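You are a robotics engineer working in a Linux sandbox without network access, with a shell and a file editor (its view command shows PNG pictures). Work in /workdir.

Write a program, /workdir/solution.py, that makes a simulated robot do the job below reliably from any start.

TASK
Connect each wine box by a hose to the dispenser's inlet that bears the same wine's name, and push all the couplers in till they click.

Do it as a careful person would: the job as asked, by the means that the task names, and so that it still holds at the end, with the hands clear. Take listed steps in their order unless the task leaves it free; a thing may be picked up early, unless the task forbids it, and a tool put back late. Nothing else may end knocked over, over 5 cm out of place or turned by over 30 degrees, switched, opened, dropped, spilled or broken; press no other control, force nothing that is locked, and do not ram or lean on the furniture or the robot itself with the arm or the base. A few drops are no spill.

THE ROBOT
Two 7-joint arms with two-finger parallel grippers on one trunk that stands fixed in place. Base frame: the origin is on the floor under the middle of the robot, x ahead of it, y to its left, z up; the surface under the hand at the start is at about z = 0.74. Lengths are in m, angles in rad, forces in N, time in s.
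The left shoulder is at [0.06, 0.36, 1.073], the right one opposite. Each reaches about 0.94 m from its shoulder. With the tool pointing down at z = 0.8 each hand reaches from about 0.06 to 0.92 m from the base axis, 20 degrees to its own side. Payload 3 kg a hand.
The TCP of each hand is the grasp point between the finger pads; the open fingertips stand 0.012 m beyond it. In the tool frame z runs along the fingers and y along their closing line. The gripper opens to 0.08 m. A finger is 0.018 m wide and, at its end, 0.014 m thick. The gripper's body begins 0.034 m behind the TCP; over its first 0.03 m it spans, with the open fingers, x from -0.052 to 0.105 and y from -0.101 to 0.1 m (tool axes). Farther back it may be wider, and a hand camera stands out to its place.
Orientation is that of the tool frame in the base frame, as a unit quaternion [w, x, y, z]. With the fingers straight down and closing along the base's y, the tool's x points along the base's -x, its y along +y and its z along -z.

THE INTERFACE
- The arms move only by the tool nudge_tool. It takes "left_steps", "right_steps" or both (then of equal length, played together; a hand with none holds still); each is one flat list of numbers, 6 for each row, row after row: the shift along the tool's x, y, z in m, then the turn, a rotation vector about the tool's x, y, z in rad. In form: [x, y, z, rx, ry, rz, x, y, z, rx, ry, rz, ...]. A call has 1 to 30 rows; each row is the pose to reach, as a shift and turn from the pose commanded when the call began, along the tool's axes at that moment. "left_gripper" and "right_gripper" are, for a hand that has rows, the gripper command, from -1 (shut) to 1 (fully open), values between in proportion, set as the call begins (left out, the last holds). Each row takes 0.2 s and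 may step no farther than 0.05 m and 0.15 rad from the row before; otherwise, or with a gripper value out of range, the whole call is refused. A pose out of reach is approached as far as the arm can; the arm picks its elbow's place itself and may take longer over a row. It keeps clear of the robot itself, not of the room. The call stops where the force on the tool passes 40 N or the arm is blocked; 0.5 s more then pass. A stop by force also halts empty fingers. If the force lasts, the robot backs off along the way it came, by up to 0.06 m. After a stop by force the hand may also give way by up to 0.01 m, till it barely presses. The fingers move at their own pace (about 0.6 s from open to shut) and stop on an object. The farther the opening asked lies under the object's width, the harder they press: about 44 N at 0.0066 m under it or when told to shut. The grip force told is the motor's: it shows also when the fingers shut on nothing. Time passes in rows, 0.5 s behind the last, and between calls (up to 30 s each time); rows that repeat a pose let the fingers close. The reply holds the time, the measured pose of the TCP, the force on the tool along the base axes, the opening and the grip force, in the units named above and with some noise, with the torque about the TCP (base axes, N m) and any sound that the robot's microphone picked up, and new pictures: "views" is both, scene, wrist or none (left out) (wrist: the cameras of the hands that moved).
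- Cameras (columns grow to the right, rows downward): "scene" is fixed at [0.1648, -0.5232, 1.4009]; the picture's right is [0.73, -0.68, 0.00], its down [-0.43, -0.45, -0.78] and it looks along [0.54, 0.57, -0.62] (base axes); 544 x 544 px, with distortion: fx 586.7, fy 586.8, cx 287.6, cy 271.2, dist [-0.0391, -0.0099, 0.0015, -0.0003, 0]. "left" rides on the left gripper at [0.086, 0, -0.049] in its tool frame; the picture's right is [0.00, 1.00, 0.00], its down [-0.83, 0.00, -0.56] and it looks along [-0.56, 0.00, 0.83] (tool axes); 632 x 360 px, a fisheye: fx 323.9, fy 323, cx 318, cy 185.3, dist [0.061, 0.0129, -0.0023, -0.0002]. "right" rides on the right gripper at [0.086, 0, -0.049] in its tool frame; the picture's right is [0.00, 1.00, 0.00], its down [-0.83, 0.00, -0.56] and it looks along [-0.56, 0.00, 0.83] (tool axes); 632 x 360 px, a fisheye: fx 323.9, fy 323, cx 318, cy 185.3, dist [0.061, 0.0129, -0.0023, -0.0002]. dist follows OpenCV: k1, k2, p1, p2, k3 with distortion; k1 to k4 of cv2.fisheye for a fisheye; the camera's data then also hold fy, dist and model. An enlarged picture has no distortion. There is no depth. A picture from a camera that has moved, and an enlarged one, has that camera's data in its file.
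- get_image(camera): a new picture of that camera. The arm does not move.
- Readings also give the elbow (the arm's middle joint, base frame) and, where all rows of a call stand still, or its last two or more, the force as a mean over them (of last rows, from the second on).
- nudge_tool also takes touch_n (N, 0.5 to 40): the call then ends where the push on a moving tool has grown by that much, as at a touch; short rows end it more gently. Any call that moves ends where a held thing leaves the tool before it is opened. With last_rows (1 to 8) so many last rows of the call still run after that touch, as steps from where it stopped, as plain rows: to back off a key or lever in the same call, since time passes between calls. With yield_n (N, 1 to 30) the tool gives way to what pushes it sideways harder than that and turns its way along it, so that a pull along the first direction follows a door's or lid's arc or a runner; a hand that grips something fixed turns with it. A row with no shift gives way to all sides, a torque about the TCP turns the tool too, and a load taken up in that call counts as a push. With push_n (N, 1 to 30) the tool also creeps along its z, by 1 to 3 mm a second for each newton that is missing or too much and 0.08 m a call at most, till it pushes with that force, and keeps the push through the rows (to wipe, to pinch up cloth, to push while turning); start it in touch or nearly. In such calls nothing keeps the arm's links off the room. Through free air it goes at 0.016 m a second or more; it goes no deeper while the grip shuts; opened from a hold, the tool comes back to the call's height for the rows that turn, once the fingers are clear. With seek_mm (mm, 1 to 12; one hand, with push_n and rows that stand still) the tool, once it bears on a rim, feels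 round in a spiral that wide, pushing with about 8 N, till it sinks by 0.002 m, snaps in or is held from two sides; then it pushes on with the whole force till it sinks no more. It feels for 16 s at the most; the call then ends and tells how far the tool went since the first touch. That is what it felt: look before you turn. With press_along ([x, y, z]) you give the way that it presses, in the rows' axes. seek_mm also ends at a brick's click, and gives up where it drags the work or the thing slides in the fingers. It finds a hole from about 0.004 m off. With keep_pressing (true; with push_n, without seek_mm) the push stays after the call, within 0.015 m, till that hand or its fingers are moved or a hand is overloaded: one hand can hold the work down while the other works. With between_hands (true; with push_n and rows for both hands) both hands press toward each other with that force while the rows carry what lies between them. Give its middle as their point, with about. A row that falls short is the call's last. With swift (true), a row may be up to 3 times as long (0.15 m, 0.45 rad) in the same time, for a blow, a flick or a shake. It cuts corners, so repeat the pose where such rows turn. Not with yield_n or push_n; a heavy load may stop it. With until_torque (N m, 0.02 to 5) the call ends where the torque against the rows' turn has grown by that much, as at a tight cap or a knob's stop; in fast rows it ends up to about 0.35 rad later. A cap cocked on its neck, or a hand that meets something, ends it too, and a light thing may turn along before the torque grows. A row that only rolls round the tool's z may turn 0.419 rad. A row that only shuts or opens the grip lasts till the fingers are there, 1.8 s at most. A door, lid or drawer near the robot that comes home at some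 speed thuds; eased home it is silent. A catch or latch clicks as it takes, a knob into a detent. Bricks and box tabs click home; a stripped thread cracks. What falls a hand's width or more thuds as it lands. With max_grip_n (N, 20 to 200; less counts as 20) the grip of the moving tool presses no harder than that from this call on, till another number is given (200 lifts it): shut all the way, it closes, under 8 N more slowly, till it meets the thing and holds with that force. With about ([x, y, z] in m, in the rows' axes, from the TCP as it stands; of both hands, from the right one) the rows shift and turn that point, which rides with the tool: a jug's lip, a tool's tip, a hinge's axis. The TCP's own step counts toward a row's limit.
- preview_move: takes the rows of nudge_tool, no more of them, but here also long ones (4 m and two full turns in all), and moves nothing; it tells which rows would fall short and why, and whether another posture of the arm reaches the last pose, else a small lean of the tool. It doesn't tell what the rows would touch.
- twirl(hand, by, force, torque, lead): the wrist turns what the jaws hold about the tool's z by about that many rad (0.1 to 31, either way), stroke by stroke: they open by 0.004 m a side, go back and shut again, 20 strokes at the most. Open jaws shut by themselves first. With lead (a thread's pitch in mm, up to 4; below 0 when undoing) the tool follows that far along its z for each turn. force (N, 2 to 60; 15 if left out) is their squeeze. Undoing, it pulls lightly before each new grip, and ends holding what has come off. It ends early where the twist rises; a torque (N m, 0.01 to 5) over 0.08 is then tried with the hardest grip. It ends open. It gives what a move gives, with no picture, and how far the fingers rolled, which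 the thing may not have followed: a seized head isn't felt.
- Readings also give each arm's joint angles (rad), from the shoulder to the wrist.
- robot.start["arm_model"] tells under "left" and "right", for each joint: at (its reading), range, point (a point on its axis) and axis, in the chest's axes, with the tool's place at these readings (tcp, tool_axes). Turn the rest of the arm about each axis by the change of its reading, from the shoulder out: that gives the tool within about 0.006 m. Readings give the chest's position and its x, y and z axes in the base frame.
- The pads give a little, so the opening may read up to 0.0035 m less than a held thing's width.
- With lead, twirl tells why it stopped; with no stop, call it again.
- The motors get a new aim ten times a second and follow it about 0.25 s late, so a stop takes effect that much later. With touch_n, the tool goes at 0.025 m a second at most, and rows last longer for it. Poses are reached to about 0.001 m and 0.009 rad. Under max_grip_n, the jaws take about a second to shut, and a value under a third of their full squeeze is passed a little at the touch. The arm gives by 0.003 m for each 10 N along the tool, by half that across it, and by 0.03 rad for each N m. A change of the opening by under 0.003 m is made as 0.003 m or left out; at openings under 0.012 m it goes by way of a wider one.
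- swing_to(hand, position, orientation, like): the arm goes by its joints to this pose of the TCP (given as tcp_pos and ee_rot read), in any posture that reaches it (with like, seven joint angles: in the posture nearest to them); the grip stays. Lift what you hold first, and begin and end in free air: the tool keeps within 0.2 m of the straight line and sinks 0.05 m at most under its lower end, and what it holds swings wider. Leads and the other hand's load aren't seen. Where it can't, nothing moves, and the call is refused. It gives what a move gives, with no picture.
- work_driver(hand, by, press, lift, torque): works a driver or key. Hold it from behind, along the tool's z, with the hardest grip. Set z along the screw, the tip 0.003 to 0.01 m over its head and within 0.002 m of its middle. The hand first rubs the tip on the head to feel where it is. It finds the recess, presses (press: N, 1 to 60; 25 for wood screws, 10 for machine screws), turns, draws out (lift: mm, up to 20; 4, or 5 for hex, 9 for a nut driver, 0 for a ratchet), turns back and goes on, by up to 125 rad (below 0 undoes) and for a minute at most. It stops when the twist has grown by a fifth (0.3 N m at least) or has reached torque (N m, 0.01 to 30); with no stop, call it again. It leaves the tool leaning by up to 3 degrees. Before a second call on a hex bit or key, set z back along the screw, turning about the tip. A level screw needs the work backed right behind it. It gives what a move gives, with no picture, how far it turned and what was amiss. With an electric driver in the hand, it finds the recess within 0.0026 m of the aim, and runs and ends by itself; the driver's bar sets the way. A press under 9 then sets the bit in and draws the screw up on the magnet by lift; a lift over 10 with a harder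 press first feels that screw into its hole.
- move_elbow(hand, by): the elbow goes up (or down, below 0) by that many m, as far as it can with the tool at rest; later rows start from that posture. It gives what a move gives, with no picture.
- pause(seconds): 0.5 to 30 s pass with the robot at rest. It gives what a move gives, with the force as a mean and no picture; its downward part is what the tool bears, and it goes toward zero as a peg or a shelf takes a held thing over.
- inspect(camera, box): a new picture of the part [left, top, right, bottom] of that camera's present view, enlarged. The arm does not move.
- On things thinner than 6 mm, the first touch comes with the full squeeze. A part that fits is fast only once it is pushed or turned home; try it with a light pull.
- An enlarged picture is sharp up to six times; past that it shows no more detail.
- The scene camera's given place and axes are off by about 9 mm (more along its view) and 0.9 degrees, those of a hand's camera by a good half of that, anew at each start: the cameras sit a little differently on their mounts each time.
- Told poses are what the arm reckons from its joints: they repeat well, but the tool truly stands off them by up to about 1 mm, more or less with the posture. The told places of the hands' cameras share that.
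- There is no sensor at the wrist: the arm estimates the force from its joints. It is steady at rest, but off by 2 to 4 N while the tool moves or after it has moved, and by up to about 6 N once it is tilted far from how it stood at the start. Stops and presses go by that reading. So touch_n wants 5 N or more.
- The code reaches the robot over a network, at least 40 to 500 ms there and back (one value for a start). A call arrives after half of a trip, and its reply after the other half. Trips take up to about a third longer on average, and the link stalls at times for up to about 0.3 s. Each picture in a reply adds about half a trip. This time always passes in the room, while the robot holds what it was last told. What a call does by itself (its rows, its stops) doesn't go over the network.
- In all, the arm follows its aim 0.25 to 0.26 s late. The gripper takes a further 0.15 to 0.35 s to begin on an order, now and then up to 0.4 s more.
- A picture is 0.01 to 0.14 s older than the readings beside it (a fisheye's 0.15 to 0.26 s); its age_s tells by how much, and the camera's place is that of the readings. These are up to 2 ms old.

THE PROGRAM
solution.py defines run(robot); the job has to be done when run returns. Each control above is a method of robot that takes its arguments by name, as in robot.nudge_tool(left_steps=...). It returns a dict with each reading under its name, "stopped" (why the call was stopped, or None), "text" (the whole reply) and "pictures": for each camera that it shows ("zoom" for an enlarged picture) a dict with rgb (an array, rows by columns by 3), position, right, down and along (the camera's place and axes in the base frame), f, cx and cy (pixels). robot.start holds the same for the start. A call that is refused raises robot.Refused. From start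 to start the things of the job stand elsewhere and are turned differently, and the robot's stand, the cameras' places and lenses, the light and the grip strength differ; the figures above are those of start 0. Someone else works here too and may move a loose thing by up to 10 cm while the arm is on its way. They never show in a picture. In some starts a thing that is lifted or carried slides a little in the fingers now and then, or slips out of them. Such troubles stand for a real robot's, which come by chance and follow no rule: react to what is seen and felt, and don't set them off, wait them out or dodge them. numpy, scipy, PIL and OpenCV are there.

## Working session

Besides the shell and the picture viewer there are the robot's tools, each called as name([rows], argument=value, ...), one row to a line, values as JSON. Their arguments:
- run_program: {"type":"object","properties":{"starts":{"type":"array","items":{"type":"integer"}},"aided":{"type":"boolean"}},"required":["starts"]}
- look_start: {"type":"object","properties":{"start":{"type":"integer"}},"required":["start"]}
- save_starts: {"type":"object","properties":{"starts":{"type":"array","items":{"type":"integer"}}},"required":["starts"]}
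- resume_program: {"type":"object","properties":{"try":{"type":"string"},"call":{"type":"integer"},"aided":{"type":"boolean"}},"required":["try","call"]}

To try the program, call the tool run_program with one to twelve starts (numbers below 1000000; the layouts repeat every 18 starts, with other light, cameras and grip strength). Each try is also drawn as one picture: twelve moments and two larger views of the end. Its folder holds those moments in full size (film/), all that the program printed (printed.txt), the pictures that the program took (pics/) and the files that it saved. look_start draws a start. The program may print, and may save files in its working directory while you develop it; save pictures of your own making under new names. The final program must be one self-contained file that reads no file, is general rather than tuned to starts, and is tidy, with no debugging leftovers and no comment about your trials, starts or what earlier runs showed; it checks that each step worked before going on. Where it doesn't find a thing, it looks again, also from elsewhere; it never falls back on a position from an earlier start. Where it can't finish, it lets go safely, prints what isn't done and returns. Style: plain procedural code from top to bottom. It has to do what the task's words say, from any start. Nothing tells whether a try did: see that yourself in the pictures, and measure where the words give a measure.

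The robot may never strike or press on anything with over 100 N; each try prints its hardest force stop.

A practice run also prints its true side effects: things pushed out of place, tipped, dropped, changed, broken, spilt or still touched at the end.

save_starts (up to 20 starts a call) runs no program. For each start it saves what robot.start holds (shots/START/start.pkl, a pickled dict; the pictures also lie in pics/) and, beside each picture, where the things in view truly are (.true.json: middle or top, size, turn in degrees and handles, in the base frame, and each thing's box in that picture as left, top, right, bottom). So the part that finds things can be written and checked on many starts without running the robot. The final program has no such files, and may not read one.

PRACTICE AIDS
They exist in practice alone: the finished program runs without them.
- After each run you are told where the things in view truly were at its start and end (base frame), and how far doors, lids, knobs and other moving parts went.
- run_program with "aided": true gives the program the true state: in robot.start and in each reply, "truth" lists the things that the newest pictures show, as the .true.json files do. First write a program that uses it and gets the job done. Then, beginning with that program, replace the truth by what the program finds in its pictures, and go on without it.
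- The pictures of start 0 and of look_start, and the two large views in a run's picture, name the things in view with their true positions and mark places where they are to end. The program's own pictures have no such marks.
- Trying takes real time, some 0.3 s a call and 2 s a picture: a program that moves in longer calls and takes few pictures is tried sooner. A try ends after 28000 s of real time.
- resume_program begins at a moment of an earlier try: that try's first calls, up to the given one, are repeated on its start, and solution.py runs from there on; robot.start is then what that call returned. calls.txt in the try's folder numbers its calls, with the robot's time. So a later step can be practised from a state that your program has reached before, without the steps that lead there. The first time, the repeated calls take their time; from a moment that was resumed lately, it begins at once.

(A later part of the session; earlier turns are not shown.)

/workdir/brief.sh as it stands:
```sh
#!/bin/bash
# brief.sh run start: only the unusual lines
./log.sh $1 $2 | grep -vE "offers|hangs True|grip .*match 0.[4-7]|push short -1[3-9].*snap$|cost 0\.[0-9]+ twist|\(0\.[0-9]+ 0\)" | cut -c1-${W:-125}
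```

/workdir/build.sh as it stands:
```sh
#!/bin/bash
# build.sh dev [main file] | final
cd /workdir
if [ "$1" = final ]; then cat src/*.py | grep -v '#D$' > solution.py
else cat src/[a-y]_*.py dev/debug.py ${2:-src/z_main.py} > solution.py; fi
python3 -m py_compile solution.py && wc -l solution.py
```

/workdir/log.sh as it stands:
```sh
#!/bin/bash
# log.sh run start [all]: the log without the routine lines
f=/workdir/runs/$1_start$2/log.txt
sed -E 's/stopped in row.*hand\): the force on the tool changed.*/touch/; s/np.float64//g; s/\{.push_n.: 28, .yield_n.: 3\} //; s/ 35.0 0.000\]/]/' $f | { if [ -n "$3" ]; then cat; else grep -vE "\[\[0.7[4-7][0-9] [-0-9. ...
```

run_program(starts=[500007,500009,500010,500011,500012,500013,500014,500015,500016,500017], aided=false)

```text
start 500007: the program ran to its end; ended at 956 s after 313 calls; force stops 1, the hardest at 40 N; side effects: none; picture: runs/045_start500007/film.png
truly, at the start (base frame, m): wine hose middle [0.586, -0.004, 0.745]; hose coupler middle [0.602, 0.291, 0.749], turned -8.0 degrees; hose coupler middle [0.596, -0.299, 0.749], turned 2.0 degrees; wine hose middle [0.582, 0.071, 0.746]; hose coupler middle [0.575, 0.365, 0.749], turned -3.0 degrees; hose coupler middle [0.648, -0.216, 0.749], turned 20.0 degrees; wine hose middle [0.668, 0.04, 0.744]; hose coupler middle [0.675, 0.337, 0.749], turned -1.0 degrees; hose coupler middle [0.666, -0.257, 0.749], turned 2.0 degrees; wine hose middle [0.701, 0.111, 0.744]; hose coupler middle [0.694, 0.408, 0.749], turned 1.0 degrees; hose coupler middle [0.708, -0.185, 0.749], turned 1.0 degrees; tawny wine box middle [0.817, -0.323, 0.807], turned -98.0 degrees; rose wine box middle [0.87, -0.175, 0.807], turned -90.0 degrees
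truly, at the end (base frame, m): wine hose middle [0.632, -0.171, 0.763]; hose coupler middle [0.776, -0.055, 0.789], turned -84.0 degrees; hose coupler middle [0.773, -0.319, 0.79], turned 84.0 degrees; wine hose middle [0.635, -0.045, 0.762]; hose coupler middle [0.776, 0.085, 0.79], turned -88.0 degrees; hose coupler middle [0.777, -0.175, 0.79], turned 92.0 degrees; wine hose middle [0.653, 0.197, 0.771]; hose coupler middle [0.772, 0.413, 0.79], turned -69.0 degrees; hose coupler middle [0.776, 0.015, 0.79], turned 92.0 degrees; wine hose middle [0.626, 0.188, 0.762]; hose coupler middle [0.774, 0.263, 0.79], turned -84.0 degrees; hose coupler middle [0.776, 0.154, 0.79], turned 101.0 degrees; red wine box middle [0.873, 0.27, 0.807], turned -86.0 degrees; rose wine box middle [0.876, -0.175, 0.807], turned -90.0 degrees; tawny wine box middle [0.87, -0.331, 0.807], turned -97.0 degrees; white wine box middle [0.864, 0.449, 0.807], turned -69.0 degrees
Done: every box is connected to its inlet, and each coupler has clicked.

start 500009: the program ran to its end; ended at 1039 s after 341 calls; force stops 0; side effects: none; picture: runs/045_start500009/film.png
truly, at the start (base frame, m): wine hose middle [0.577, -0.09, 0.744]; hose coupler middle [0.585, 0.206, 0.749], turned -1.0 degrees; hose coupler middle [0.569, -0.386, 0.749], turned -1.0 degrees; wine hose middle [0.613, 0.0, 0.744]; hose coupler middle [0.598, 0.296, 0.749], turned 3.0 degrees; hose coupler middle [0.628, -0.296, 0.749], turned 3.0 degrees; wine hose middle [0.713, -0.107, 0.744]; hose coupler middle [0.664, 0.182, 0.749], turned 14.0 degrees; hose coupler middle [0.679, -0.394, 0.749], turned -23.0 degrees; wine hose middle [0.69, -0.087, 0.745]; hose coupler middle [0.729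, 0.207, 0.749], turned -6.0 degrees; hose coupler middle [0.638, -0.379, 0.749], turned -12.0 degrees; red wine box middle [0.85, 0.17, 0.807], turned -92.0 degrees; white wine box middle [0.855, 0.318, 0.807], turned -78.0 degrees; rose wine box middle [0.849, -0.271, 0.807], turned -86.0 degrees
truly, at the end (base frame, m): wine hose middle [0.633, -0.273, 0.765]; hose coupler middle [0.776, -0.155, 0.79], turned -88.0 degrees; hose coupler middle [0.777, -0.41, 0.79], turned 90.0 degrees; wine hose middle [0.651, 0.101, 0.772]; hose coupler middle [0.772, 0.304, 0.79], turned -80.0 degrees; hose coupler middle [0.776, -0.085, 0.79], turned 92.0 degrees; wine hose middle [0.628, 0.104, 0.762]; hose coupler middle [0.777, 0.168, 0.79], turned -88.0 degrees; hose coupler middle [0.776, 0.054, 0.79], turned 94.0 degrees; wine hose middle [0.633, -0.139, 0.766]; hose coupler middle [0.776, -0.015, 0.79], turned 93.0 degrees; hose coupler middle [0.776, -0.27, 0.789], turned 83.0 degrees; rose wine box middle [0.874, -0.267, 0.807], turned -88.0 degrees; red wine box middle [0.876, 0.167, 0.807], turned -90.0 degrees; white wine box middle [0.869, 0.321, 0.807], turned -80.0 degrees; tawny wine box middle [0.876, -0.41, 0.807], turned -90.0 degrees
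Done: every box is connected to its inlet, and each coupler has clicked.

start 500010: the program ran to its end; ended at 960 s after 318 calls; force stops 0; side effects: none; picture: runs/045_start500010/film.png
truly, at the start (base frame, m): wine hose middle [0.594, 0.006, 0.744]; hose coupler middle [0.596, 0.302, 0.749], turned 0.0 degrees; hose coupler middle [0.591, -0.291, 0.749], turned 0.0 degrees; wine hose middle [0.648, 0.108, 0.744]; hose coupler middle [0.664, 0.404, 0.749], turned -3.0 degrees; hose coupler middle [0.634, -0.188, 0.749], turned -3.0 degrees; wine hose middle [0.662, 0.033, 0.744]; hose coupler middle [0.673, 0.329, 0.749], turned -2.0 degrees; hose coupler middle [0.652, -0.264, 0.749], turned -2.0 degrees; wine hose middle [0.721, 0.11, 0.744]; hose coupler middle [0.708, 0.406, 0.749], turned 2.0 degrees; hose coupler middle [0.734, -0.186, 0.749], turned 2.0 degrees; tawny wine box middle [0.826, -0.315, 0.807], turned -92.0 degrees; rose wine box middle [0.85, -0.175, 0.807], turned -87.0 degrees; white wine box middle [0.843, 0.409, 0.807], turned -84.0 degrees; red wine box middle [0.863, 0.28, 0.807], turned -90.0 degrees
truly, at the end (base frame, m): wine hose middle [0.633, -0.041, 0.762]; hose coupler middle [0.776, 0.085, 0.79], turned -88.0 degrees; hose coupler middle [0.776, -0.174, 0.79], turned 96.0 degrees; wine hose middle [0.653, 0.207, 0.772]; hose coupler middle [0.774, 0.403, 0.79], turned -86.0 degrees; hose coupler middle [0.776, 0.015, 0.79], turned 90.0 degrees; wine hose middle [0.634, -0.184, 0.764]; hose coupler middle [0.776, -0.055, 0.79], turned -88.0 degrees; hose coupler middle [0.776, -0.315, 0.79], turned 89.0 degrees; wine hose middle [0.626, 0.211, 0.762]; hose coupler middle [0.778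, 0.281, 0.79], turned -89.0 degrees; hose coupler middle [0.776, 0.155, 0.79], turned -98.0 degrees; rose wine box middle [0.875, -0.171, 0.807], turned -89.0 degrees; red wine box middle [0.876, 0.281, 0.807], turned -90.0 degrees; tawny wine box middle [0.875, -0.317, 0.807], turned -91.0 degrees; white wine box middle [0.872, 0.412, 0.807], turned -85.0 degrees
Done: every box is connected to its inlet, and each coupler has clicked.

start 500011: the program ran to its end; ended at 926 s after 341 calls; force stops 0; side effects: none; picture: runs/045_start500011/film.png
truly, at the start (base frame, m): wine hose middle [0.566, 0.055, 0.744]; hose coupler middle [0.575, 0.352, 0.749], turned -2.0 degrees; hose coupler middle [0.557, -0.241, 0.749], turned -2.0 degrees; wine hose middle [0.661, -0.022, 0.744]; hose coupler middle [0.612, 0.27, 0.749], turned 9.0 degrees; hose coupler middle [0.713, -0.314, 0.749], turned 5.0 degrees; wine hose middle [0.677, -0.066, 0.746]; hose coupler middle [0.689, 0.229, 0.749], turned 5.0 degrees; hose coupler middle [0.652, -0.361, 0.749], turned -2.0 degrees; wine hose middle [0.713, 0.159, 0.744]; hose coupler middle [0.708, 0.456, 0.749], turned 1.0 degrees; hose coupler middle [0.717, -0.137, 0.749], turned 1.0 degrees; rose wine box middle [0.875, -0.18, 0.807], turned -90.0 degrees; tawny wine box middle [0.847, -0.298, 0.807], turned -89.0 degrees
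truly, at the end (base frame, m): wine hose middle [0.625, 0.219, 0.763]; hose coupler middle [0.777, 0.282, 0.79], turned -88.0 degrees; hose coupler middle [0.776, 0.154, 0.79], turned 111.0 degrees; wine hose middle [0.633, -0.171, 0.764]; hose coupler middle [0.776, -0.055, 0.79], turned -87.0 degrees; hose coupler middle [0.777, -0.296, 0.79], turned 94.0 degrees; wine hose middle [0.658, 0.216, 0.777]; hose coupler middle [0.777, 0.418, 0.79], turned 90.0 degrees; hose coupler middle [0.776, 0.015, 0.79], turned -90.0 degrees; wine hose middle [0.634, -0.05, 0.763]; hose coupler middle [0.776, 0.085, 0.79], turned -87.0 degrees; hose coupler middle [0.777, -0.18, 0.79], turned 92.0 degrees; rose wine box middle [0.876, -0.18, 0.807], turned -90.0 degrees; red wine box middle [0.876, 0.282, 0.807], turned -90.0 degrees; tawny wine box middle [0.876, -0.296, 0.807], turned -90.0 degrees; white wine box middle [0.876, 0.419, 0.807], turned -89.0 degrees
Done: every box is connected to its inlet, and each coupler has clicked.

start 500012: the program ran to its end; ended at 929 s after 300 calls; force stops 0; side effects: none; picture: runs/045_start500012/film.png
truly, at the start (base frame, m): wine hose middle [0.613, -0.056, 0.744]; hose coupler middle [0.579, 0.239, 0.749], turned 7.0 degrees; hose coupler middle [0.65, -0.35, 0.749], turned 8.0 degrees; wine hose middle [0.645, 0.142, 0.744]; hose coupler middle [0.641, 0.438, 0.749], turned 0.0 degrees; hose coupler middle [0.674, -0.153, 0.749], turned 12.0 degrees; wine hose middle [0.72, -0.015, 0.745]; hose coupler middle [0.678, 0.276, 0.749], turned 18.0 degrees; hose coupler middle [0.726, -0.31, 0.749], turned 1.0 degrees; wine hose middle [0.74, 0.099, 0.745]; hose coupler middle [0.742, 0.396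, 0.749], turned 1.0 degrees; hose coupler middle [0.75, -0.196, 0.749], turned 4.0 degrees; rose wine box middle [0.875, -0.18, 0.807], turned -90.0 degrees; tawny wine box middle [0.847, -0.311, 0.807], turned -90.0 degrees; red wine box middle [0.853, 0.265, 0.807], turned -90.0 degrees
truly, at the end (base frame, m): wine hose middle [0.633, -0.173, 0.764]; hose coupler middle [0.776, -0.055, 0.79], turned -88.0 degrees; hose coupler middle [0.777, -0.31, 0.79], turned 91.0 degrees; wine hose middle [0.658, 0.213, 0.772]; hose coupler middle [0.778, 0.41, 0.79], turned -90.0 degrees; hose coupler middle [0.776, 0.015, 0.79], turned 90.0 degrees; wine hose middle [0.628, 0.208, 0.762]; hose coupler middle [0.777, 0.265, 0.79], turned -89.0 degrees; hose coupler middle [0.776, 0.154, 0.79], turned 104.0 degrees; wine hose middle [0.634, -0.054, 0.763]; hose coupler middle [0.776, 0.085, 0.79], turned -89.0 degrees; hose coupler middle [0.777, -0.18, 0.79], turned 92.0 degrees; rose wine box middle [0.876, -0.18, 0.807], turned -90.0 degrees; red wine box middle [0.876, 0.265, 0.807], turned -90.0 degrees; tawny wine box middle [0.876, -0.31, 0.807], turned -90.0 degrees; white wine box middle [0.876, 0.41, 0.807], turned -90.0 degrees
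Done: every box is connected to its inlet, and each coupler has clicked.

start 500013: the program ran to its end; ended at 800 s after 294 calls; force stops 0; side effects: none; picture: runs/045_start500013/film.png
truly, at the start (base frame, m): wine hose middle [0.558, -0.078, 0.744]; hose coupler middle [0.559, 0.218, 0.749], turned 0.0 degrees; hose coupler middle [0.558, -0.375, 0.749], turned 0.0 degrees; wine hose middle [0.619, -0.087, 0.744]; hose coupler middle [0.606, 0.209, 0.749], turned 3.0 degrees; hose coupler middle [0.632, -0.383, 0.749], turned 3.0 degrees; wine hose middle [0.664, -0.001, 0.744]; hose coupler middle [0.667, 0.296, 0.749], turned -1.0 degrees; hose coupler middle [0.66, -0.297, 0.749], turned -1.0 degrees; wine hose middle [0.73, 0.041, 0.744]; hose coupler middle [0.757, 0.336, 0.749], turned -5.0 degrees; hose coupler middle [0.703, -0.255, 0.749], turned -5.0 degrees; rose wine box middle [0.834, -0.232, 0.807], turned -95.0 degrees; tawny wine box middle [0.84, -0.382, 0.807], turned -101.0 degrees; red wine box middle [0.849, 0.224, 0.807], turned -84.0 degrees
truly, at the end (base frame, m): wine hose middle [0.632, -0.087, 0.763]; hose coupler middle [0.776, 0.035, 0.79], turned -86.0 degrees; hose coupler middle [0.774, -0.227, 0.79], turned 87.0 degrees; wine hose middle [0.632, -0.223, 0.764]; hose coupler middle [0.776, -0.105, 0.79], turned -88.0 degrees; hose coupler middle [0.771, -0.371, 0.79], turned 80.0 degrees; wine hose middle [0.657, 0.16, 0.773]; hose coupler middle [0.776, 0.36, 0.79], turned -88.0 degrees; hose coupler middle [0.776, -0.035, 0.79], turned 90.0 degrees; wine hose middle [0.625, 0.138, 0.762]; hose coupler middle [0.773, 0.217, 0.79], turned -83.0 degrees; hose coupler middle [0.776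, 0.104, 0.79], turned 95.0 degrees; red wine box middle [0.871, 0.227, 0.807], turned -84.0 degrees; rose wine box middle [0.872, -0.235, 0.807], turned -95.0 degrees; white wine box middle [0.875, 0.363, 0.807], turned -88.0 degrees; tawny wine box middle [0.869, -0.388, 0.807], turned -100.0 degrees
Done: every box is connected to its inlet, and each coupler has clicked.

start 500014: the program ran to its end; ended at 929 s after 309 calls; force stops 0; side effects: none; picture: runs/045_start500014/film.png
truly, at the start (base frame, m): wine hose middle [0.634, -0.074, 0.744]; hose coupler middle [0.586, 0.219, 0.749], turned 9.0 degrees; hose coupler middle [0.682, -0.366, 0.749], turned 9.0 degrees; wine hose middle [0.589, 0.055, 0.744]; hose coupler middle [0.577, 0.351, 0.749], turned 2.0 degrees; hose coupler middle [0.602, -0.241, 0.749], turned 2.0 degrees; wine hose middle [0.66, 0.112, 0.744]; hose coupler middle [0.671, 0.408, 0.749], turned -2.0 degrees; hose coupler middle [0.648, -0.184, 0.749], turned -9.0 degrees; wine hose middle [0.711, 0.035, 0.744]; hose coupler middle [0.693, 0.331, 0.749], turned 3.0 degrees; hose coupler middle [0.728, -0.261, 0.749], turned 3.0 degrees; rose wine box middle [0.843, -0.178, 0.807], turned -88.0 degrees; tawny wine box middle [0.869, -0.311, 0.807], turned -94.0 degrees; red wine box middle [0.862, 0.276, 0.807], turned -89.0 degrees; white wine box middle [0.848, 0.42, 0.807], turned -86.0 degrees
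truly, at the end (base frame, m): wine hose middle [0.631, -0.165, 0.764]; hose coupler middle [0.776, -0.055, 0.79], turned -88.0 degrees; hose coupler middle [0.774, -0.304, 0.79], turned -97.0 degrees; wine hose middle [0.634, -0.041, 0.763]; hose coupler middle [0.776, 0.085, 0.79], turned -88.0 degrees; hose coupler middle [0.777, -0.175, 0.79], turned 96.0 degrees; wine hose middle [0.657, 0.213, 0.773]; hose coupler middle [0.775, 0.416, 0.79], turned -86.0 degrees; hose coupler middle [0.776, 0.015, 0.79], turned 91.0 degrees; wine hose middle [0.626, 0.21, 0.762]; hose coupler middle [0.777, 0.276, 0.79], turned -89.0 degrees; hose coupler middle [0.776, 0.155, 0.79], turned 174.0 degrees; rose wine box middle [0.876, -0.175, 0.807], turned -90.0 degrees; red wine box middle [0.875, 0.277, 0.807], turned -89.0 degrees; tawny wine box middle [0.872, -0.311, 0.807], turned -94.0 degrees; white wine box middle [0.873, 0.423, 0.807], turned -86.0 degrees
Done: every box is connected to its inlet, and each coupler has clicked.

start 500015: the program ran to its end; ended at 883 s after 300 calls; force stops 0; side effects: none; picture: runs/045_start500015/film.png
truly, at the start (base frame, m): wine hose middle [0.665, -0.082, 0.747]; hose coupler middle [0.741, 0.196, 0.749], turned -39.0 degrees; hose coupler middle [0.657, -0.377, 0.749], turned 1.0 degrees; wine hose middle [0.645, 0.124, 0.744]; hose coupler middle [0.649, 0.42, 0.749], turned -1.0 degrees; hose coupler middle [0.626, -0.171, 0.749], turned -9.0 degrees; wine hose middle [0.7, -0.005, 0.744]; hose coupler middle [0.662, 0.289, 0.749], turned 12.0 degrees; hose coupler middle [0.73, -0.301, 0.749], turned 5.0 degrees; wine hose middle [0.676, 0.079, 0.749]; hose coupler middle [0.689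, 0.367, 0.749], turned -165.0 degrees; hose coupler middle [0.565, -0.189, 0.749], turned -31.0 degrees; tawny wine box middle [0.875, -0.31, 0.807], turned -90.0 degrees; rose wine box middle [0.868, -0.182, 0.807], turned -95.0 degrees; red wine box middle [0.865, 0.271, 0.807], turned -93.0 degrees
truly, at the end (base frame, m): wine hose middle [0.633, -0.175, 0.764]; hose coupler middle [0.776, -0.055, 0.79], turned -87.0 degrees; hose coupler middle [0.777, -0.31, 0.79], turned 90.0 degrees; wine hose middle [0.633, -0.036, 0.762]; hose coupler middle [0.776, 0.085, 0.79], turned -87.0 degrees; hose coupler middle [0.774, -0.173, 0.79], turned 87.0 degrees; wine hose middle [0.654, 0.197, 0.774]; hose coupler middle [0.775, 0.415, 0.79], turned -63.0 degrees; hose coupler middle [0.776, 0.015, 0.79], turned 93.0 degrees; wine hose middle [0.625, 0.216, 0.766]; hose coupler middle [0.776, 0.273, 0.79], turned 88.0 degrees; hose coupler middle [0.776, 0.154, 0.79], turned 90.0 degrees; rose wine box middle [0.872, -0.181, 0.807], turned -95.0 degrees; red wine box middle [0.874, 0.269, 0.807], turned -92.0 degrees; tawny wine box middle [0.876, -0.31, 0.807], turned -90.0 degrees; white wine box middle [0.863, 0.46, 0.807], turned -63.0 degrees
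Done: every box is connected to its inlet, and each coupler has clicked.

start 500016: the program ran to its end; ended at 1050 s after 372 calls; force stops 0; side effects: none; picture: runs/045_start500016/film.png
truly, at the start (base frame, m): wine hose middle [0.598, -0.015, 0.744]; hose coupler middle [0.584, 0.281, 0.749], turned 3.0 degrees; hose coupler middle [0.613, -0.311, 0.749], turned 3.0 degrees; wine hose middle [0.625, 0.144, 0.744]; hose coupler middle [0.605, 0.44, 0.749], turned 4.0 degrees; hose coupler middle [0.644, -0.152, 0.749], turned 4.0 degrees; wine hose middle [0.654, 0.066, 0.744]; hose coupler middle [0.644, 0.362, 0.749], turned 2.0 degrees; hose coupler middle [0.665, -0.23, 0.749], turned 2.0 degrees; wine hose middle [0.717, 0.107, 0.744]; hose coupler middle [0.699, 0.403, 0.749], turned 3.0 degrees; hose coupler middle [0.735, -0.189, 0.749], turned 3.0 degrees; red wine box middle [0.861, 0.284, 0.807], turned -89.0 degrees; tawny wine box middle [0.848, -0.337, 0.807], turned -125.0 degrees; white wine box middle [0.875, 0.41, 0.807], turned -89.0 degrees; rose wine box middle [0.872, -0.173, 0.807], turned -85.0 degrees
truly, at the end (base frame, m): wine hose middle [0.633, -0.047, 0.763]; hose coupler middle [0.776, 0.084, 0.79], turned -88.0 degrees; hose coupler middle [0.774, -0.178, 0.79], turned 95.0 degrees; wine hose middle [0.658, 0.213, 0.773]; hose coupler middle [0.777, 0.41, 0.79], turned -92.0 degrees; hose coupler middle [0.776, 0.015, 0.79], turned 90.0 degrees; wine hose middle [0.633, -0.17, 0.764]; hose coupler middle [0.776, -0.055, 0.79], turned -87.0 degrees; hose coupler middle [0.772, -0.325, 0.79], turned -116.0 degrees; wine hose middle [0.626, 0.217, 0.762]; hose coupler middle [0.777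, 0.285, 0.79], turned -89.0 degrees; hose coupler middle [0.776, 0.154, 0.79], turned 101.0 degrees; rose wine box middle [0.873, -0.172, 0.807], turned -86.0 degrees; red wine box middle [0.876, 0.285, 0.807], turned -90.0 degrees; tawny wine box middle [0.863, -0.364, 0.807], turned -113.0 degrees; white wine box middle [0.876, 0.411, 0.807], turned -90.0 degrees
Done: every box is connected to its inlet, and each coupler has clicked.

start 500017: the program ran to its end; ended at 894 s after 339 calls; force stops 0; side effects: none; picture: runs/045_start500017/film.png
truly, at the start (base frame, m): wine hose middle [0.6, -0.106, 0.744]; hose coupler middle [0.582, 0.188, 0.749], turned -1.0 degrees; hose coupler middle [0.633, -0.4, 0.749], turned 3.0 degrees; wine hose middle [0.615, 0.04, 0.745]; hose coupler middle [0.629, 0.335, 0.749], turned -1.0 degrees; hose coupler middle [0.567, -0.251, 0.749], turned -27.0 degrees; wine hose middle [0.672, 0.03, 0.744]; hose coupler middle [0.672, 0.326, 0.749], turned 0.0 degrees; hose coupler middle [0.672, -0.267, 0.749], turned 0.0 degrees; wine hose middle [0.703, 0.103, 0.744]; hose coupler middle [0.7, 0.399, 0.749], turned 0.0 degrees; hose coupler middle [0.705, -0.194, 0.749], turned 0.0 degrees; rose wine box middle [0.858, -0.181, 0.807], turned -89.0 degrees; tawny wine box middle [0.839, -0.344, 0.807], turned -108.0 degrees; white wine box middle [0.851, 0.398, 0.807], turned -90.0 degrees; red wine box middle [0.875, 0.28, 0.807], turned -90.0 degrees
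truly, at the end (base frame, m): wine hose middle [0.654, 0.211, 0.772]; hose coupler middle [0.777, 0.397, 0.79], turned -91.0 degrees; hose coupler middle [0.776, 0.015, 0.79], turned 90.0 degrees; wine hose middle [0.635, -0.044, 0.762]; hose coupler middle [0.776, 0.085, 0.79], turned -86.0 degrees; hose coupler middle [0.777, -0.18, 0.79], turned 93.0 degrees; wine hose middle [0.632, -0.178, 0.763]; hose coupler middle [0.776, -0.055, 0.79], turned -87.0 degrees; hose coupler middle [0.771, -0.327, 0.79], turned 91.0 degrees; wine hose middle [0.627, 0.205, 0.762]; hose coupler middle [0.778, 0.28, 0.79], turned -89.0 degrees; hose coupler middle [0.776, 0.154, 0.79], turned 98.0 degrees; rose wine box middle [0.876, -0.18, 0.807], turned -90.0 degrees; red wine box middle [0.876, 0.28, 0.807], turned -90.0 degrees; tawny wine box middle [0.867, -0.349, 0.807], turned -103.0 degrees; white wine box middle [0.876, 0.397, 0.807], turned -90.0 degrees
Done: every box is connected to its inlet, and each coupler has clicked.
```

```bash
cd /workdir && cp -r src dev/src_045 && for s in 500007 500009 500010 500011 500012 500013 500014 500015 500016 500017; do echo "== $s"; ./brief.sh 045 $s | grep -v "=== pair" | head -24; done
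```

```text
== 500007
  419 drawn to [0.647 0.510] moved [[0.724 -0.056 -64.0]] length [0.571] (1.1 0) [-0.900 -2.2 0.600]
  644 drawn to [0.620 -0.644] moved [[0.585 -0.068 91.0]] length [0.577] (6.3 0) [0.900 -1.9 -1.3]
  649 drawn to [0.620 -0.669] moved [[0.583 -0.091 90.0]] length [0.579] (6.3 0) [-0.700 -0.300 -0.900]
  654 grasp left [0.583 -0.096 0.761 86.0] gap 0.034 cost 6.4 twist -5.0 pull 0
== 500009
  185 drawn to [0.628 0.551] moved [[0.685 -0.017 -72.0]] length [0.571] (1.6 0) [0.000 -2.7 0.000]
  189 grasp right [0.680 -0.014 0.756 -50.0] gap 0.034 cost 1.5 twist 20.0 pull 0
  397 drawn to [0.622 -0.500] moved [[0.632 0.078 85.0]] length [0.578] (1.4 0) [1.9 1.4 0.000]
  403 grasp left [0.634 0.072 0.756 86.0] gap 0.027 cost 1.3 twist 0.000 pull 0
  488 slid -1.9 [0.300 0.800 0.200] roll 0
  507 lay down right [0.685 -0.465 -60.0]
  537 again right [0.682 -0.462 0.760] [[0.682 -0.469 -63.0]]
  970 slid -1.2 [0.200 1.9 -1.8] roll 0
  987 push short -12.8 [-0.348 47.3 -0.223] [-29.1 -1.3 -0.800] heard: snap
== 500010
  134 grasp left [0.708 0.401 0.756 61.0] gap 0.034 cost 2.0 twist -30.0 pull 0
  226 drawn to [0.643 0.510] moved [[0.717 -0.055 -70.0]] length [0.570] (1.1 0) [1.6 -4.2 1.9]
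  230 grasp right [0.715 -0.051 0.756 -45.0] gap 0.045 cost 1.1 twist 25.0 pull 0
  650 drawn to [0.638 -0.570] moved [[0.655 -0.002 68.0]] length [0.568] (6.3 0) [-1.2 1.5 2.1]
  653 drawn to [0.622 -0.595] moved [[0.652 -0.023 74.0]] length [0.573] (6.2 0) [-1.6 0.200 1.4]
  656 drawn to [0.620 -0.620] moved [[0.651 -0.047 74.0]] length [0.574] (2.5 0) [-0.600 0.400 1.6]
  661 grasp left [0.654 -0.054 0.756 89.0 25.0 0.000] gap 0.045 cost 1.9 twist 15.0 pull 0
  944 push short -12.8 [5.3 33.0 -0.366] [-26.9 -0.300 5.3] heard: snap
== 500011
  296 grasp left [0.703 0.450 0.756 56.0] gap 0.045 cost 2.0 twist -35.0 pull 0
  423 slid -0.221 [-0.100 1.6 -0.900] roll 0
  492 grasp right [0.713 -0.309 0.756 -54.0] gap 0.045 cost 1.7 twist 30.0 pull 0
  658 slid 0.039 [0.400 1.5 -1.7] roll 0
  675 lay down right [0.695 -0.450 -60.0]
  686    ! right [[0.694 -0.447 0.762 -59.9 34.9 -0.071]] touch
  691 again right [0.694 -0.447 0.761] [[0.699 -0.451 -55.0] [0.619 -0.362 -79.0]]
  847 drawn to [0.620 0.491] moved [[0.647 -0.089 -77.0]] length [0.581] (1.0 0) [-2.0 0.100 -0.500]
  850 grasp right [0.647 -0.082 0.756 -68.0] gap 0.034 cost 1.4 twist 10.0 pull 0
  883 slid -2.4 [0.400 2.2 -2.3] roll 0
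== 500012
  286 slid -2.1 [0.000 -0.400 2.4] roll 0
  324 grasp right [0.692 -0.189 0.756 -71.0] gap 0.045 cost 1.3 twist 20.0 pull 0
  830 drawn to [0.620 0.480] moved [[0.604 -0.100 -85.0]] length [0.580] (1.5 0) [-0.100 -1.2 -1.1]
  835 grasp right [0.604 -0.095 0.756 -77.0] gap 0.034 cost 1.5 twist 10.0 pull 0
== 500013
   78 grasp right [0.703 -0.249 0.756 -55.0] gap 0.045 cost 2.5 twist 40.0 pull 0
  159 drawn to [0.648 -0.480] moved [[0.724 0.080 76.0]] length [0.566] (1.9 0) [1.0 0.700 0.200]
  161 grasp left [0.722 0.076 0.756 40.0] gap 0.045 cost 1.8 twist -35.0 pull 0
  266 push short -12.9 [6.6 34.3 -0.104] [-28.7 2.9 0.400] heard: snap
  360 drawn to [0.647 -0.461] moved [[0.654 0.116 88.0]] length [0.577] (2.4 0) [0.400 -0.900 0.500]
  365 grasp left [0.654 0.110 0.761 118.0] gap 0.034 cost 4.9 twist 30.0 pull 0
  540 drawn to [0.620 -0.459] moved [[0.616 0.098 65.0]] length [0.557] (5.3 0) [-0.400 1.6 0.900]
  544 grasp left [0.608 0.095 0.756 76.0] gap 0.034 cost 4.1 twist 10.0 pull 0
  624 push short -21.2 [-9.5 33.7 -0.007] [-29.2 1.2 1.4] heard: snap
== 500014
   88 grasp right [0.721 -0.256 0.756 -40.0] gap 0.060 cost 3.1 twist 45.0 pull 0
  100 shut gently 0.032 16.6 [-1.0 1.5 -1.2]
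  102 shut 0.032 27.6 [-0.900 1.5 -1.2]
  104 grip gap 0.032
  104 lay down right [0.625 -0.300 -45.0]
  208 drawn to [0.643 -0.551] moved [[0.715 0.020 77.0]] length [0.575] (1.5 0) [-0.200 2.0 -1.1]
  212 grasp left [0.713 0.014 0.756 47.0] gap 0.045 cost 1.4 twist -30.0 pull 0
  637 grasp right [0.665 -0.057 0.756 -64.0] gap 0.023 cost 1.1 twist 0.000 pull 0
== 500015
  680 grasp left [0.668 0.250 0.756 99.0] gap 0.027 cost 4.9 twist 0.000 pull 0.062
  694 shut gently 0.005 22.1 [0.100 -0.300 2.6]
  695 shut 0.005 36.1 [-0.200 -1.0 3.0]
  698    ! left [[0.677 0.197 0.759 99.2 34.5 -0.404]] touch
== 500016
   85 grasp left [0.694 0.397 0.756 68.0] gap 0.045 cost 1.3 twist -25.0 pull 0
  166 drawn to [0.646 0.511] moved [[0.727 -0.053 -77.0]] length [0.569] (2.0 0) [2.6 -3.0 0.400]
  168 drawn to [0.631 0.536] moved [[0.719 -0.026 -76.0]] length [0.569] (1.6 0) [2.9 -0.900 -1.7]
  171 grasp right [0.713 -0.022 0.756 -46.0] gap 0.045 cost 1.6 twist 30.0 pull 0
  360 drawn to [0.648 -0.519] moved [[0.729 0.052 78.0]] length [0.577] (2.4 0) [1.4 3.3 -0.100]
  362 drawn to [0.633 -0.544] moved [[0.724 0.024 81.0]] length [0.575] (2.4 0) [1.4 2.1 0.100]
  365 grasp left [0.723 0.019 0.756 41.0] gap 0.045 cost 2.3 twist -40.0 pull 0
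  376 shut gently 0.031 17.1 [2.0 0.100 0.200]
  377 shut 0.031 34.6 [2.0 0.000 0.200]
  379 grip gap 0.031
  379 lay down left [0.605 -0.017 35.0]
  463 drawn to [0.648 -0.520] moved [[0.727 0.051 79.0]] length [0.576] (2.4 0) [1.2 1.7 0.000]
  465 drawn to [0.633 -0.545] moved [[0.723 0.024 79.0]] length [0.576] (6.4 0) [2.1 2.2 -0.500]
  468 drawn to [0.620 -0.570] moved [[0.721 -0.005 84.0]] length [0.574] (2.4 0) [0.900 2.5 1.1]
  471 grasp left [0.720 -0.009 0.756 43.0] gap 0.045 cost 2.3 twist -40.0 pull 0
  482 shut gently 0.032 17.9 [1.6 -1.9 0.500]
  483 shut 0.031 34.3 [1.6 -2.0 0.500]
  485 grip gap 0.031
  485 lay down left [0.605 -0.055 35.0]
  569 drawn to [0.648 -0.530] moved [[0.729 0.041 79.0]] length [0.576] (3.6 0) [1.3 2.1 -0.100]
  571 drawn to [0.633 -0.555] moved [[0.724 0.013 81.0]] length [0.575] (7.4 0) [1.1 2.4 0.900]
  574 drawn to [0.620 -0.580] moved [[0.723 -0.015 85.0]] length [0.574] (7.2 0) [1.1 2.2 1.5]
  578 drawn to [0.620 -0.605] moved [[0.724 -0.040 81.0]] length [0.575] (1.6 0) [1.0 2.7 0.200]
  581 grasp left [0.719 -0.044 0.756 51.0] gap 0.045 cost 1.6 twist -30.0 pull 0
== 500017
   90 grasp left [0.700 0.393 0.756 60.0] gap 0.045 cost 1.4 twist -30.0 pull 0
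  168 drawn to [0.647 0.500] moved [[0.726 -0.066 -69.0]] length [0.572] (1.5 0) [1.5 -2.0 -0.500]
  170 grasp right [0.724 -0.061 0.756 -39.0] gap 0.045 cost 1.4 twist 30.0 pull 0
  702 slid -1.7 [-2.4 -2.2 -2.2] roll 15
```

```bash
cd /workdir && for s in 500009 500011 500012 500017; do echo "== $s"; W=150 ./log.sh 045 $s all | grep -B4 -A6 -E "slid (-[012]|0)" | grep -E "grip|socket|slid|plug|lay|--" ; done; cat runs/0{36,37,38,39,45}*/log.txt | grep slid | awk '{printf "%d\n", $3-0.5}' | sort -n | uniq -c
```

```text
== 500009
  454 plug right [0.788 -0.276 0.790] roll 0 room 0.017
  479 grip right tip [30.7 -0.563 1.3] way [-0.176 17.4] match 0.573 free 17.5 gap 16.4
  479 socket [0.787 -0.276 0.791] 4.0 by [-0.936 -0.643 0.514] -0.036 sharp 0.641
  488 slid -1.9 [0.300 0.800 0.200] roll 0
  490 plug right [0.787 -0.276 0.791] roll 0 room 0.002
  492 grip right tip [30.6 -0.790 0.541] way [0.487 16.1] match 0.531 free 17.2 gap 16.4
  492 socket [0.790 -0.277 0.793] 9.1 by [2.9 -1.1 2.6] 5.1 sharp 0.307
  507 lay down right [0.685 -0.465 -60.0]
--
  945 plug right [0.790 -0.085 0.790] roll 0 room 0.005
  961 grip right tip [29.7 -0.781 -10.7] way [-0.304 -13.4] match 0.515 free 16.4 gap 16.9
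  961 socket [0.789 -0.086 0.791] 0.011 by [-1.4 -0.860 1.1] 0.011 sharp 0.573
  970 slid -1.2 [0.200 1.9 -1.8] roll 0
  973 plug right [0.789 -0.086 0.791] roll 0 room 0.005
  974 grip right tip [29.6 -0.731 -10.3] way [-0.256 -13.4] match 0.523 free 16.3 gap 16.9
  974 socket [0.789 -0.086 0.792] 0.033 by [0.231 0.006 0.509] 0.021 sharp 0.573
  984 slid -5.0 [4.5 2.2 -3.9] roll 0
== 500011
  394 plug left [0.791 0.085 0.790] roll 0 room 0.017
  417 grip left tip [40.0 0.403 -5.1] way [0.718 4.2] match 0.610 free 25.6 gap 16.5
  417 socket [0.790 0.085 0.791] 0.053 by [-1.3 0.420 1.0] 0.053 sharp 0.604
  423 slid -0.221 [-0.100 1.6 -0.900] roll 0
  425 plug left [0.790 0.085 0.791] roll 0 room 0.020
  426 grip left tip [40.0 -0.855 -4.1] way [-0.006 6.1] match 0.648 free 25.7 gap 16.5
  426 socket [0.790 0.085 0.791] 0.082 by [0.101 0.071 0.200] 0.029 sharp 0.600
  434 slid -4.6 [0.100 1.7 -1.4] roll 0
--
  627 plug right [0.792 -0.300 0.790] roll 0 room 0.017
  652 grip right tip [32.0 -0.918 0.396] way [-0.617 16.2] match 0.608 free 18.5 gap 16.5
  652 socket [0.790 -0.300 0.791] 1.1 by [-1.9 -0.163 0.880] -0.943 sharp 0.636
  658 slid 0.039 [0.400 1.5 -1.7] roll 0
  660 plug right [0.790 -0.300 0.791] roll 0 room 0.005
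  662 grip right tip [31.7 -0.739 3.0] way [-0.305 19.9] match 0.572 free 19.0 gap 16.5
  662 socket [0.790 -0.300 0.791] 0.998 by [0.411 -0.024 -0.356] -0.060 sharp 0.760
  675 lay down right [0.695 -0.450 -60.0]
--
  864 plug right [0.791 0.015 0.790] roll 0 room 0.007
  877 grip right tip [31.1 -0.418 -0.767] way [-0.142 -2.2] match 0.659 free 16.7 gap 17.4
  877 socket [0.790 0.014 0.792] -0.041 by [-1.2 -0.821 1.7] -0.041 sharp 0.587
  883 slid -2.4 [0.400 2.2 -2.3] roll 0
  893 plug left [0.790 0.417 0.790] roll 0 room 0.014
  902 grip left tip [32.0 -0.327 -3.1] way [-0.088 6.5] match 0.627 free 17.8 gap 16.5
  902 socket [0.790 0.417 0.791] 1.1 by [-0.155 -0.492 0.627] 0.121 sharp 0.655
== 500012
  243 plug left [0.791 0.265 0.790] roll 0 room 0.017
  277 grip left tip [30.6 -0.328 -7.3] way [0.134 0.578] match 0.629 free 16.3 gap 16.5
  277 socket [0.790 0.264 0.790] 0.207 by [-1.0 -0.611 0.225] 0.207 sharp 0.627
  286 slid -2.1 [0.000 -0.400 2.4] roll 0
  288 plug left [0.790 0.264 0.790] roll 0 room 0.017
  290 grip left tip [30.7 0.164 -7.7] way [0.139 0.780] match 0.625 free 16.4 gap 16.5
  290 socket [0.790 0.264 0.790] 0.182 by [0.207 0.091 0.031] -0.025 sharp 0.633
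  299 slid -4.2 [-0.800 -1.7 -0.800] roll 0
== 500017
  672 plug right [0.782 -0.327 0.790] roll 6 room 0.012
  695 grip right tip [31.9 -0.602 -7.5] way [-0.222 0.586] match 0.533 free 17.6 gap 16.5
  695 socket [0.783 -0.328 0.790] -13.3 by [1.1 -1.6 0.246] -0.345 sharp 0.582
  702 slid -1.7 [-2.4 -2.2 -2.2] roll 15
  704 plug right [0.783 -0.328 0.790] roll 15 room 0.012
  705 grip right tip [31.6 -0.698 -7.7] way [-0.493 0.524] match 0.500 free 17.3 gap 16.5
  705 socket [0.783 -0.328 0.790] -13.3 by [-0.388 -0.033 -0.236] 0.005 sharp 0.581
  712 slid -5.7 [1.2 -3.2 -1.5] roll 15
     22 -6
    100 -5
    111 -4
     11 -3
     11 -2
      4 -1
      9 0
```

```bash
cd /workdir && ./build.sh final && md5sum solution.py && grep -cE "say\(|keep\(|trace\(|#D|open\(" solution.py; awk 'length>120' solution.py | wc -l
```

```text
1269 solution.py
a03fbd64a37d07993367d8557f51817f  solution.py
0
0
```

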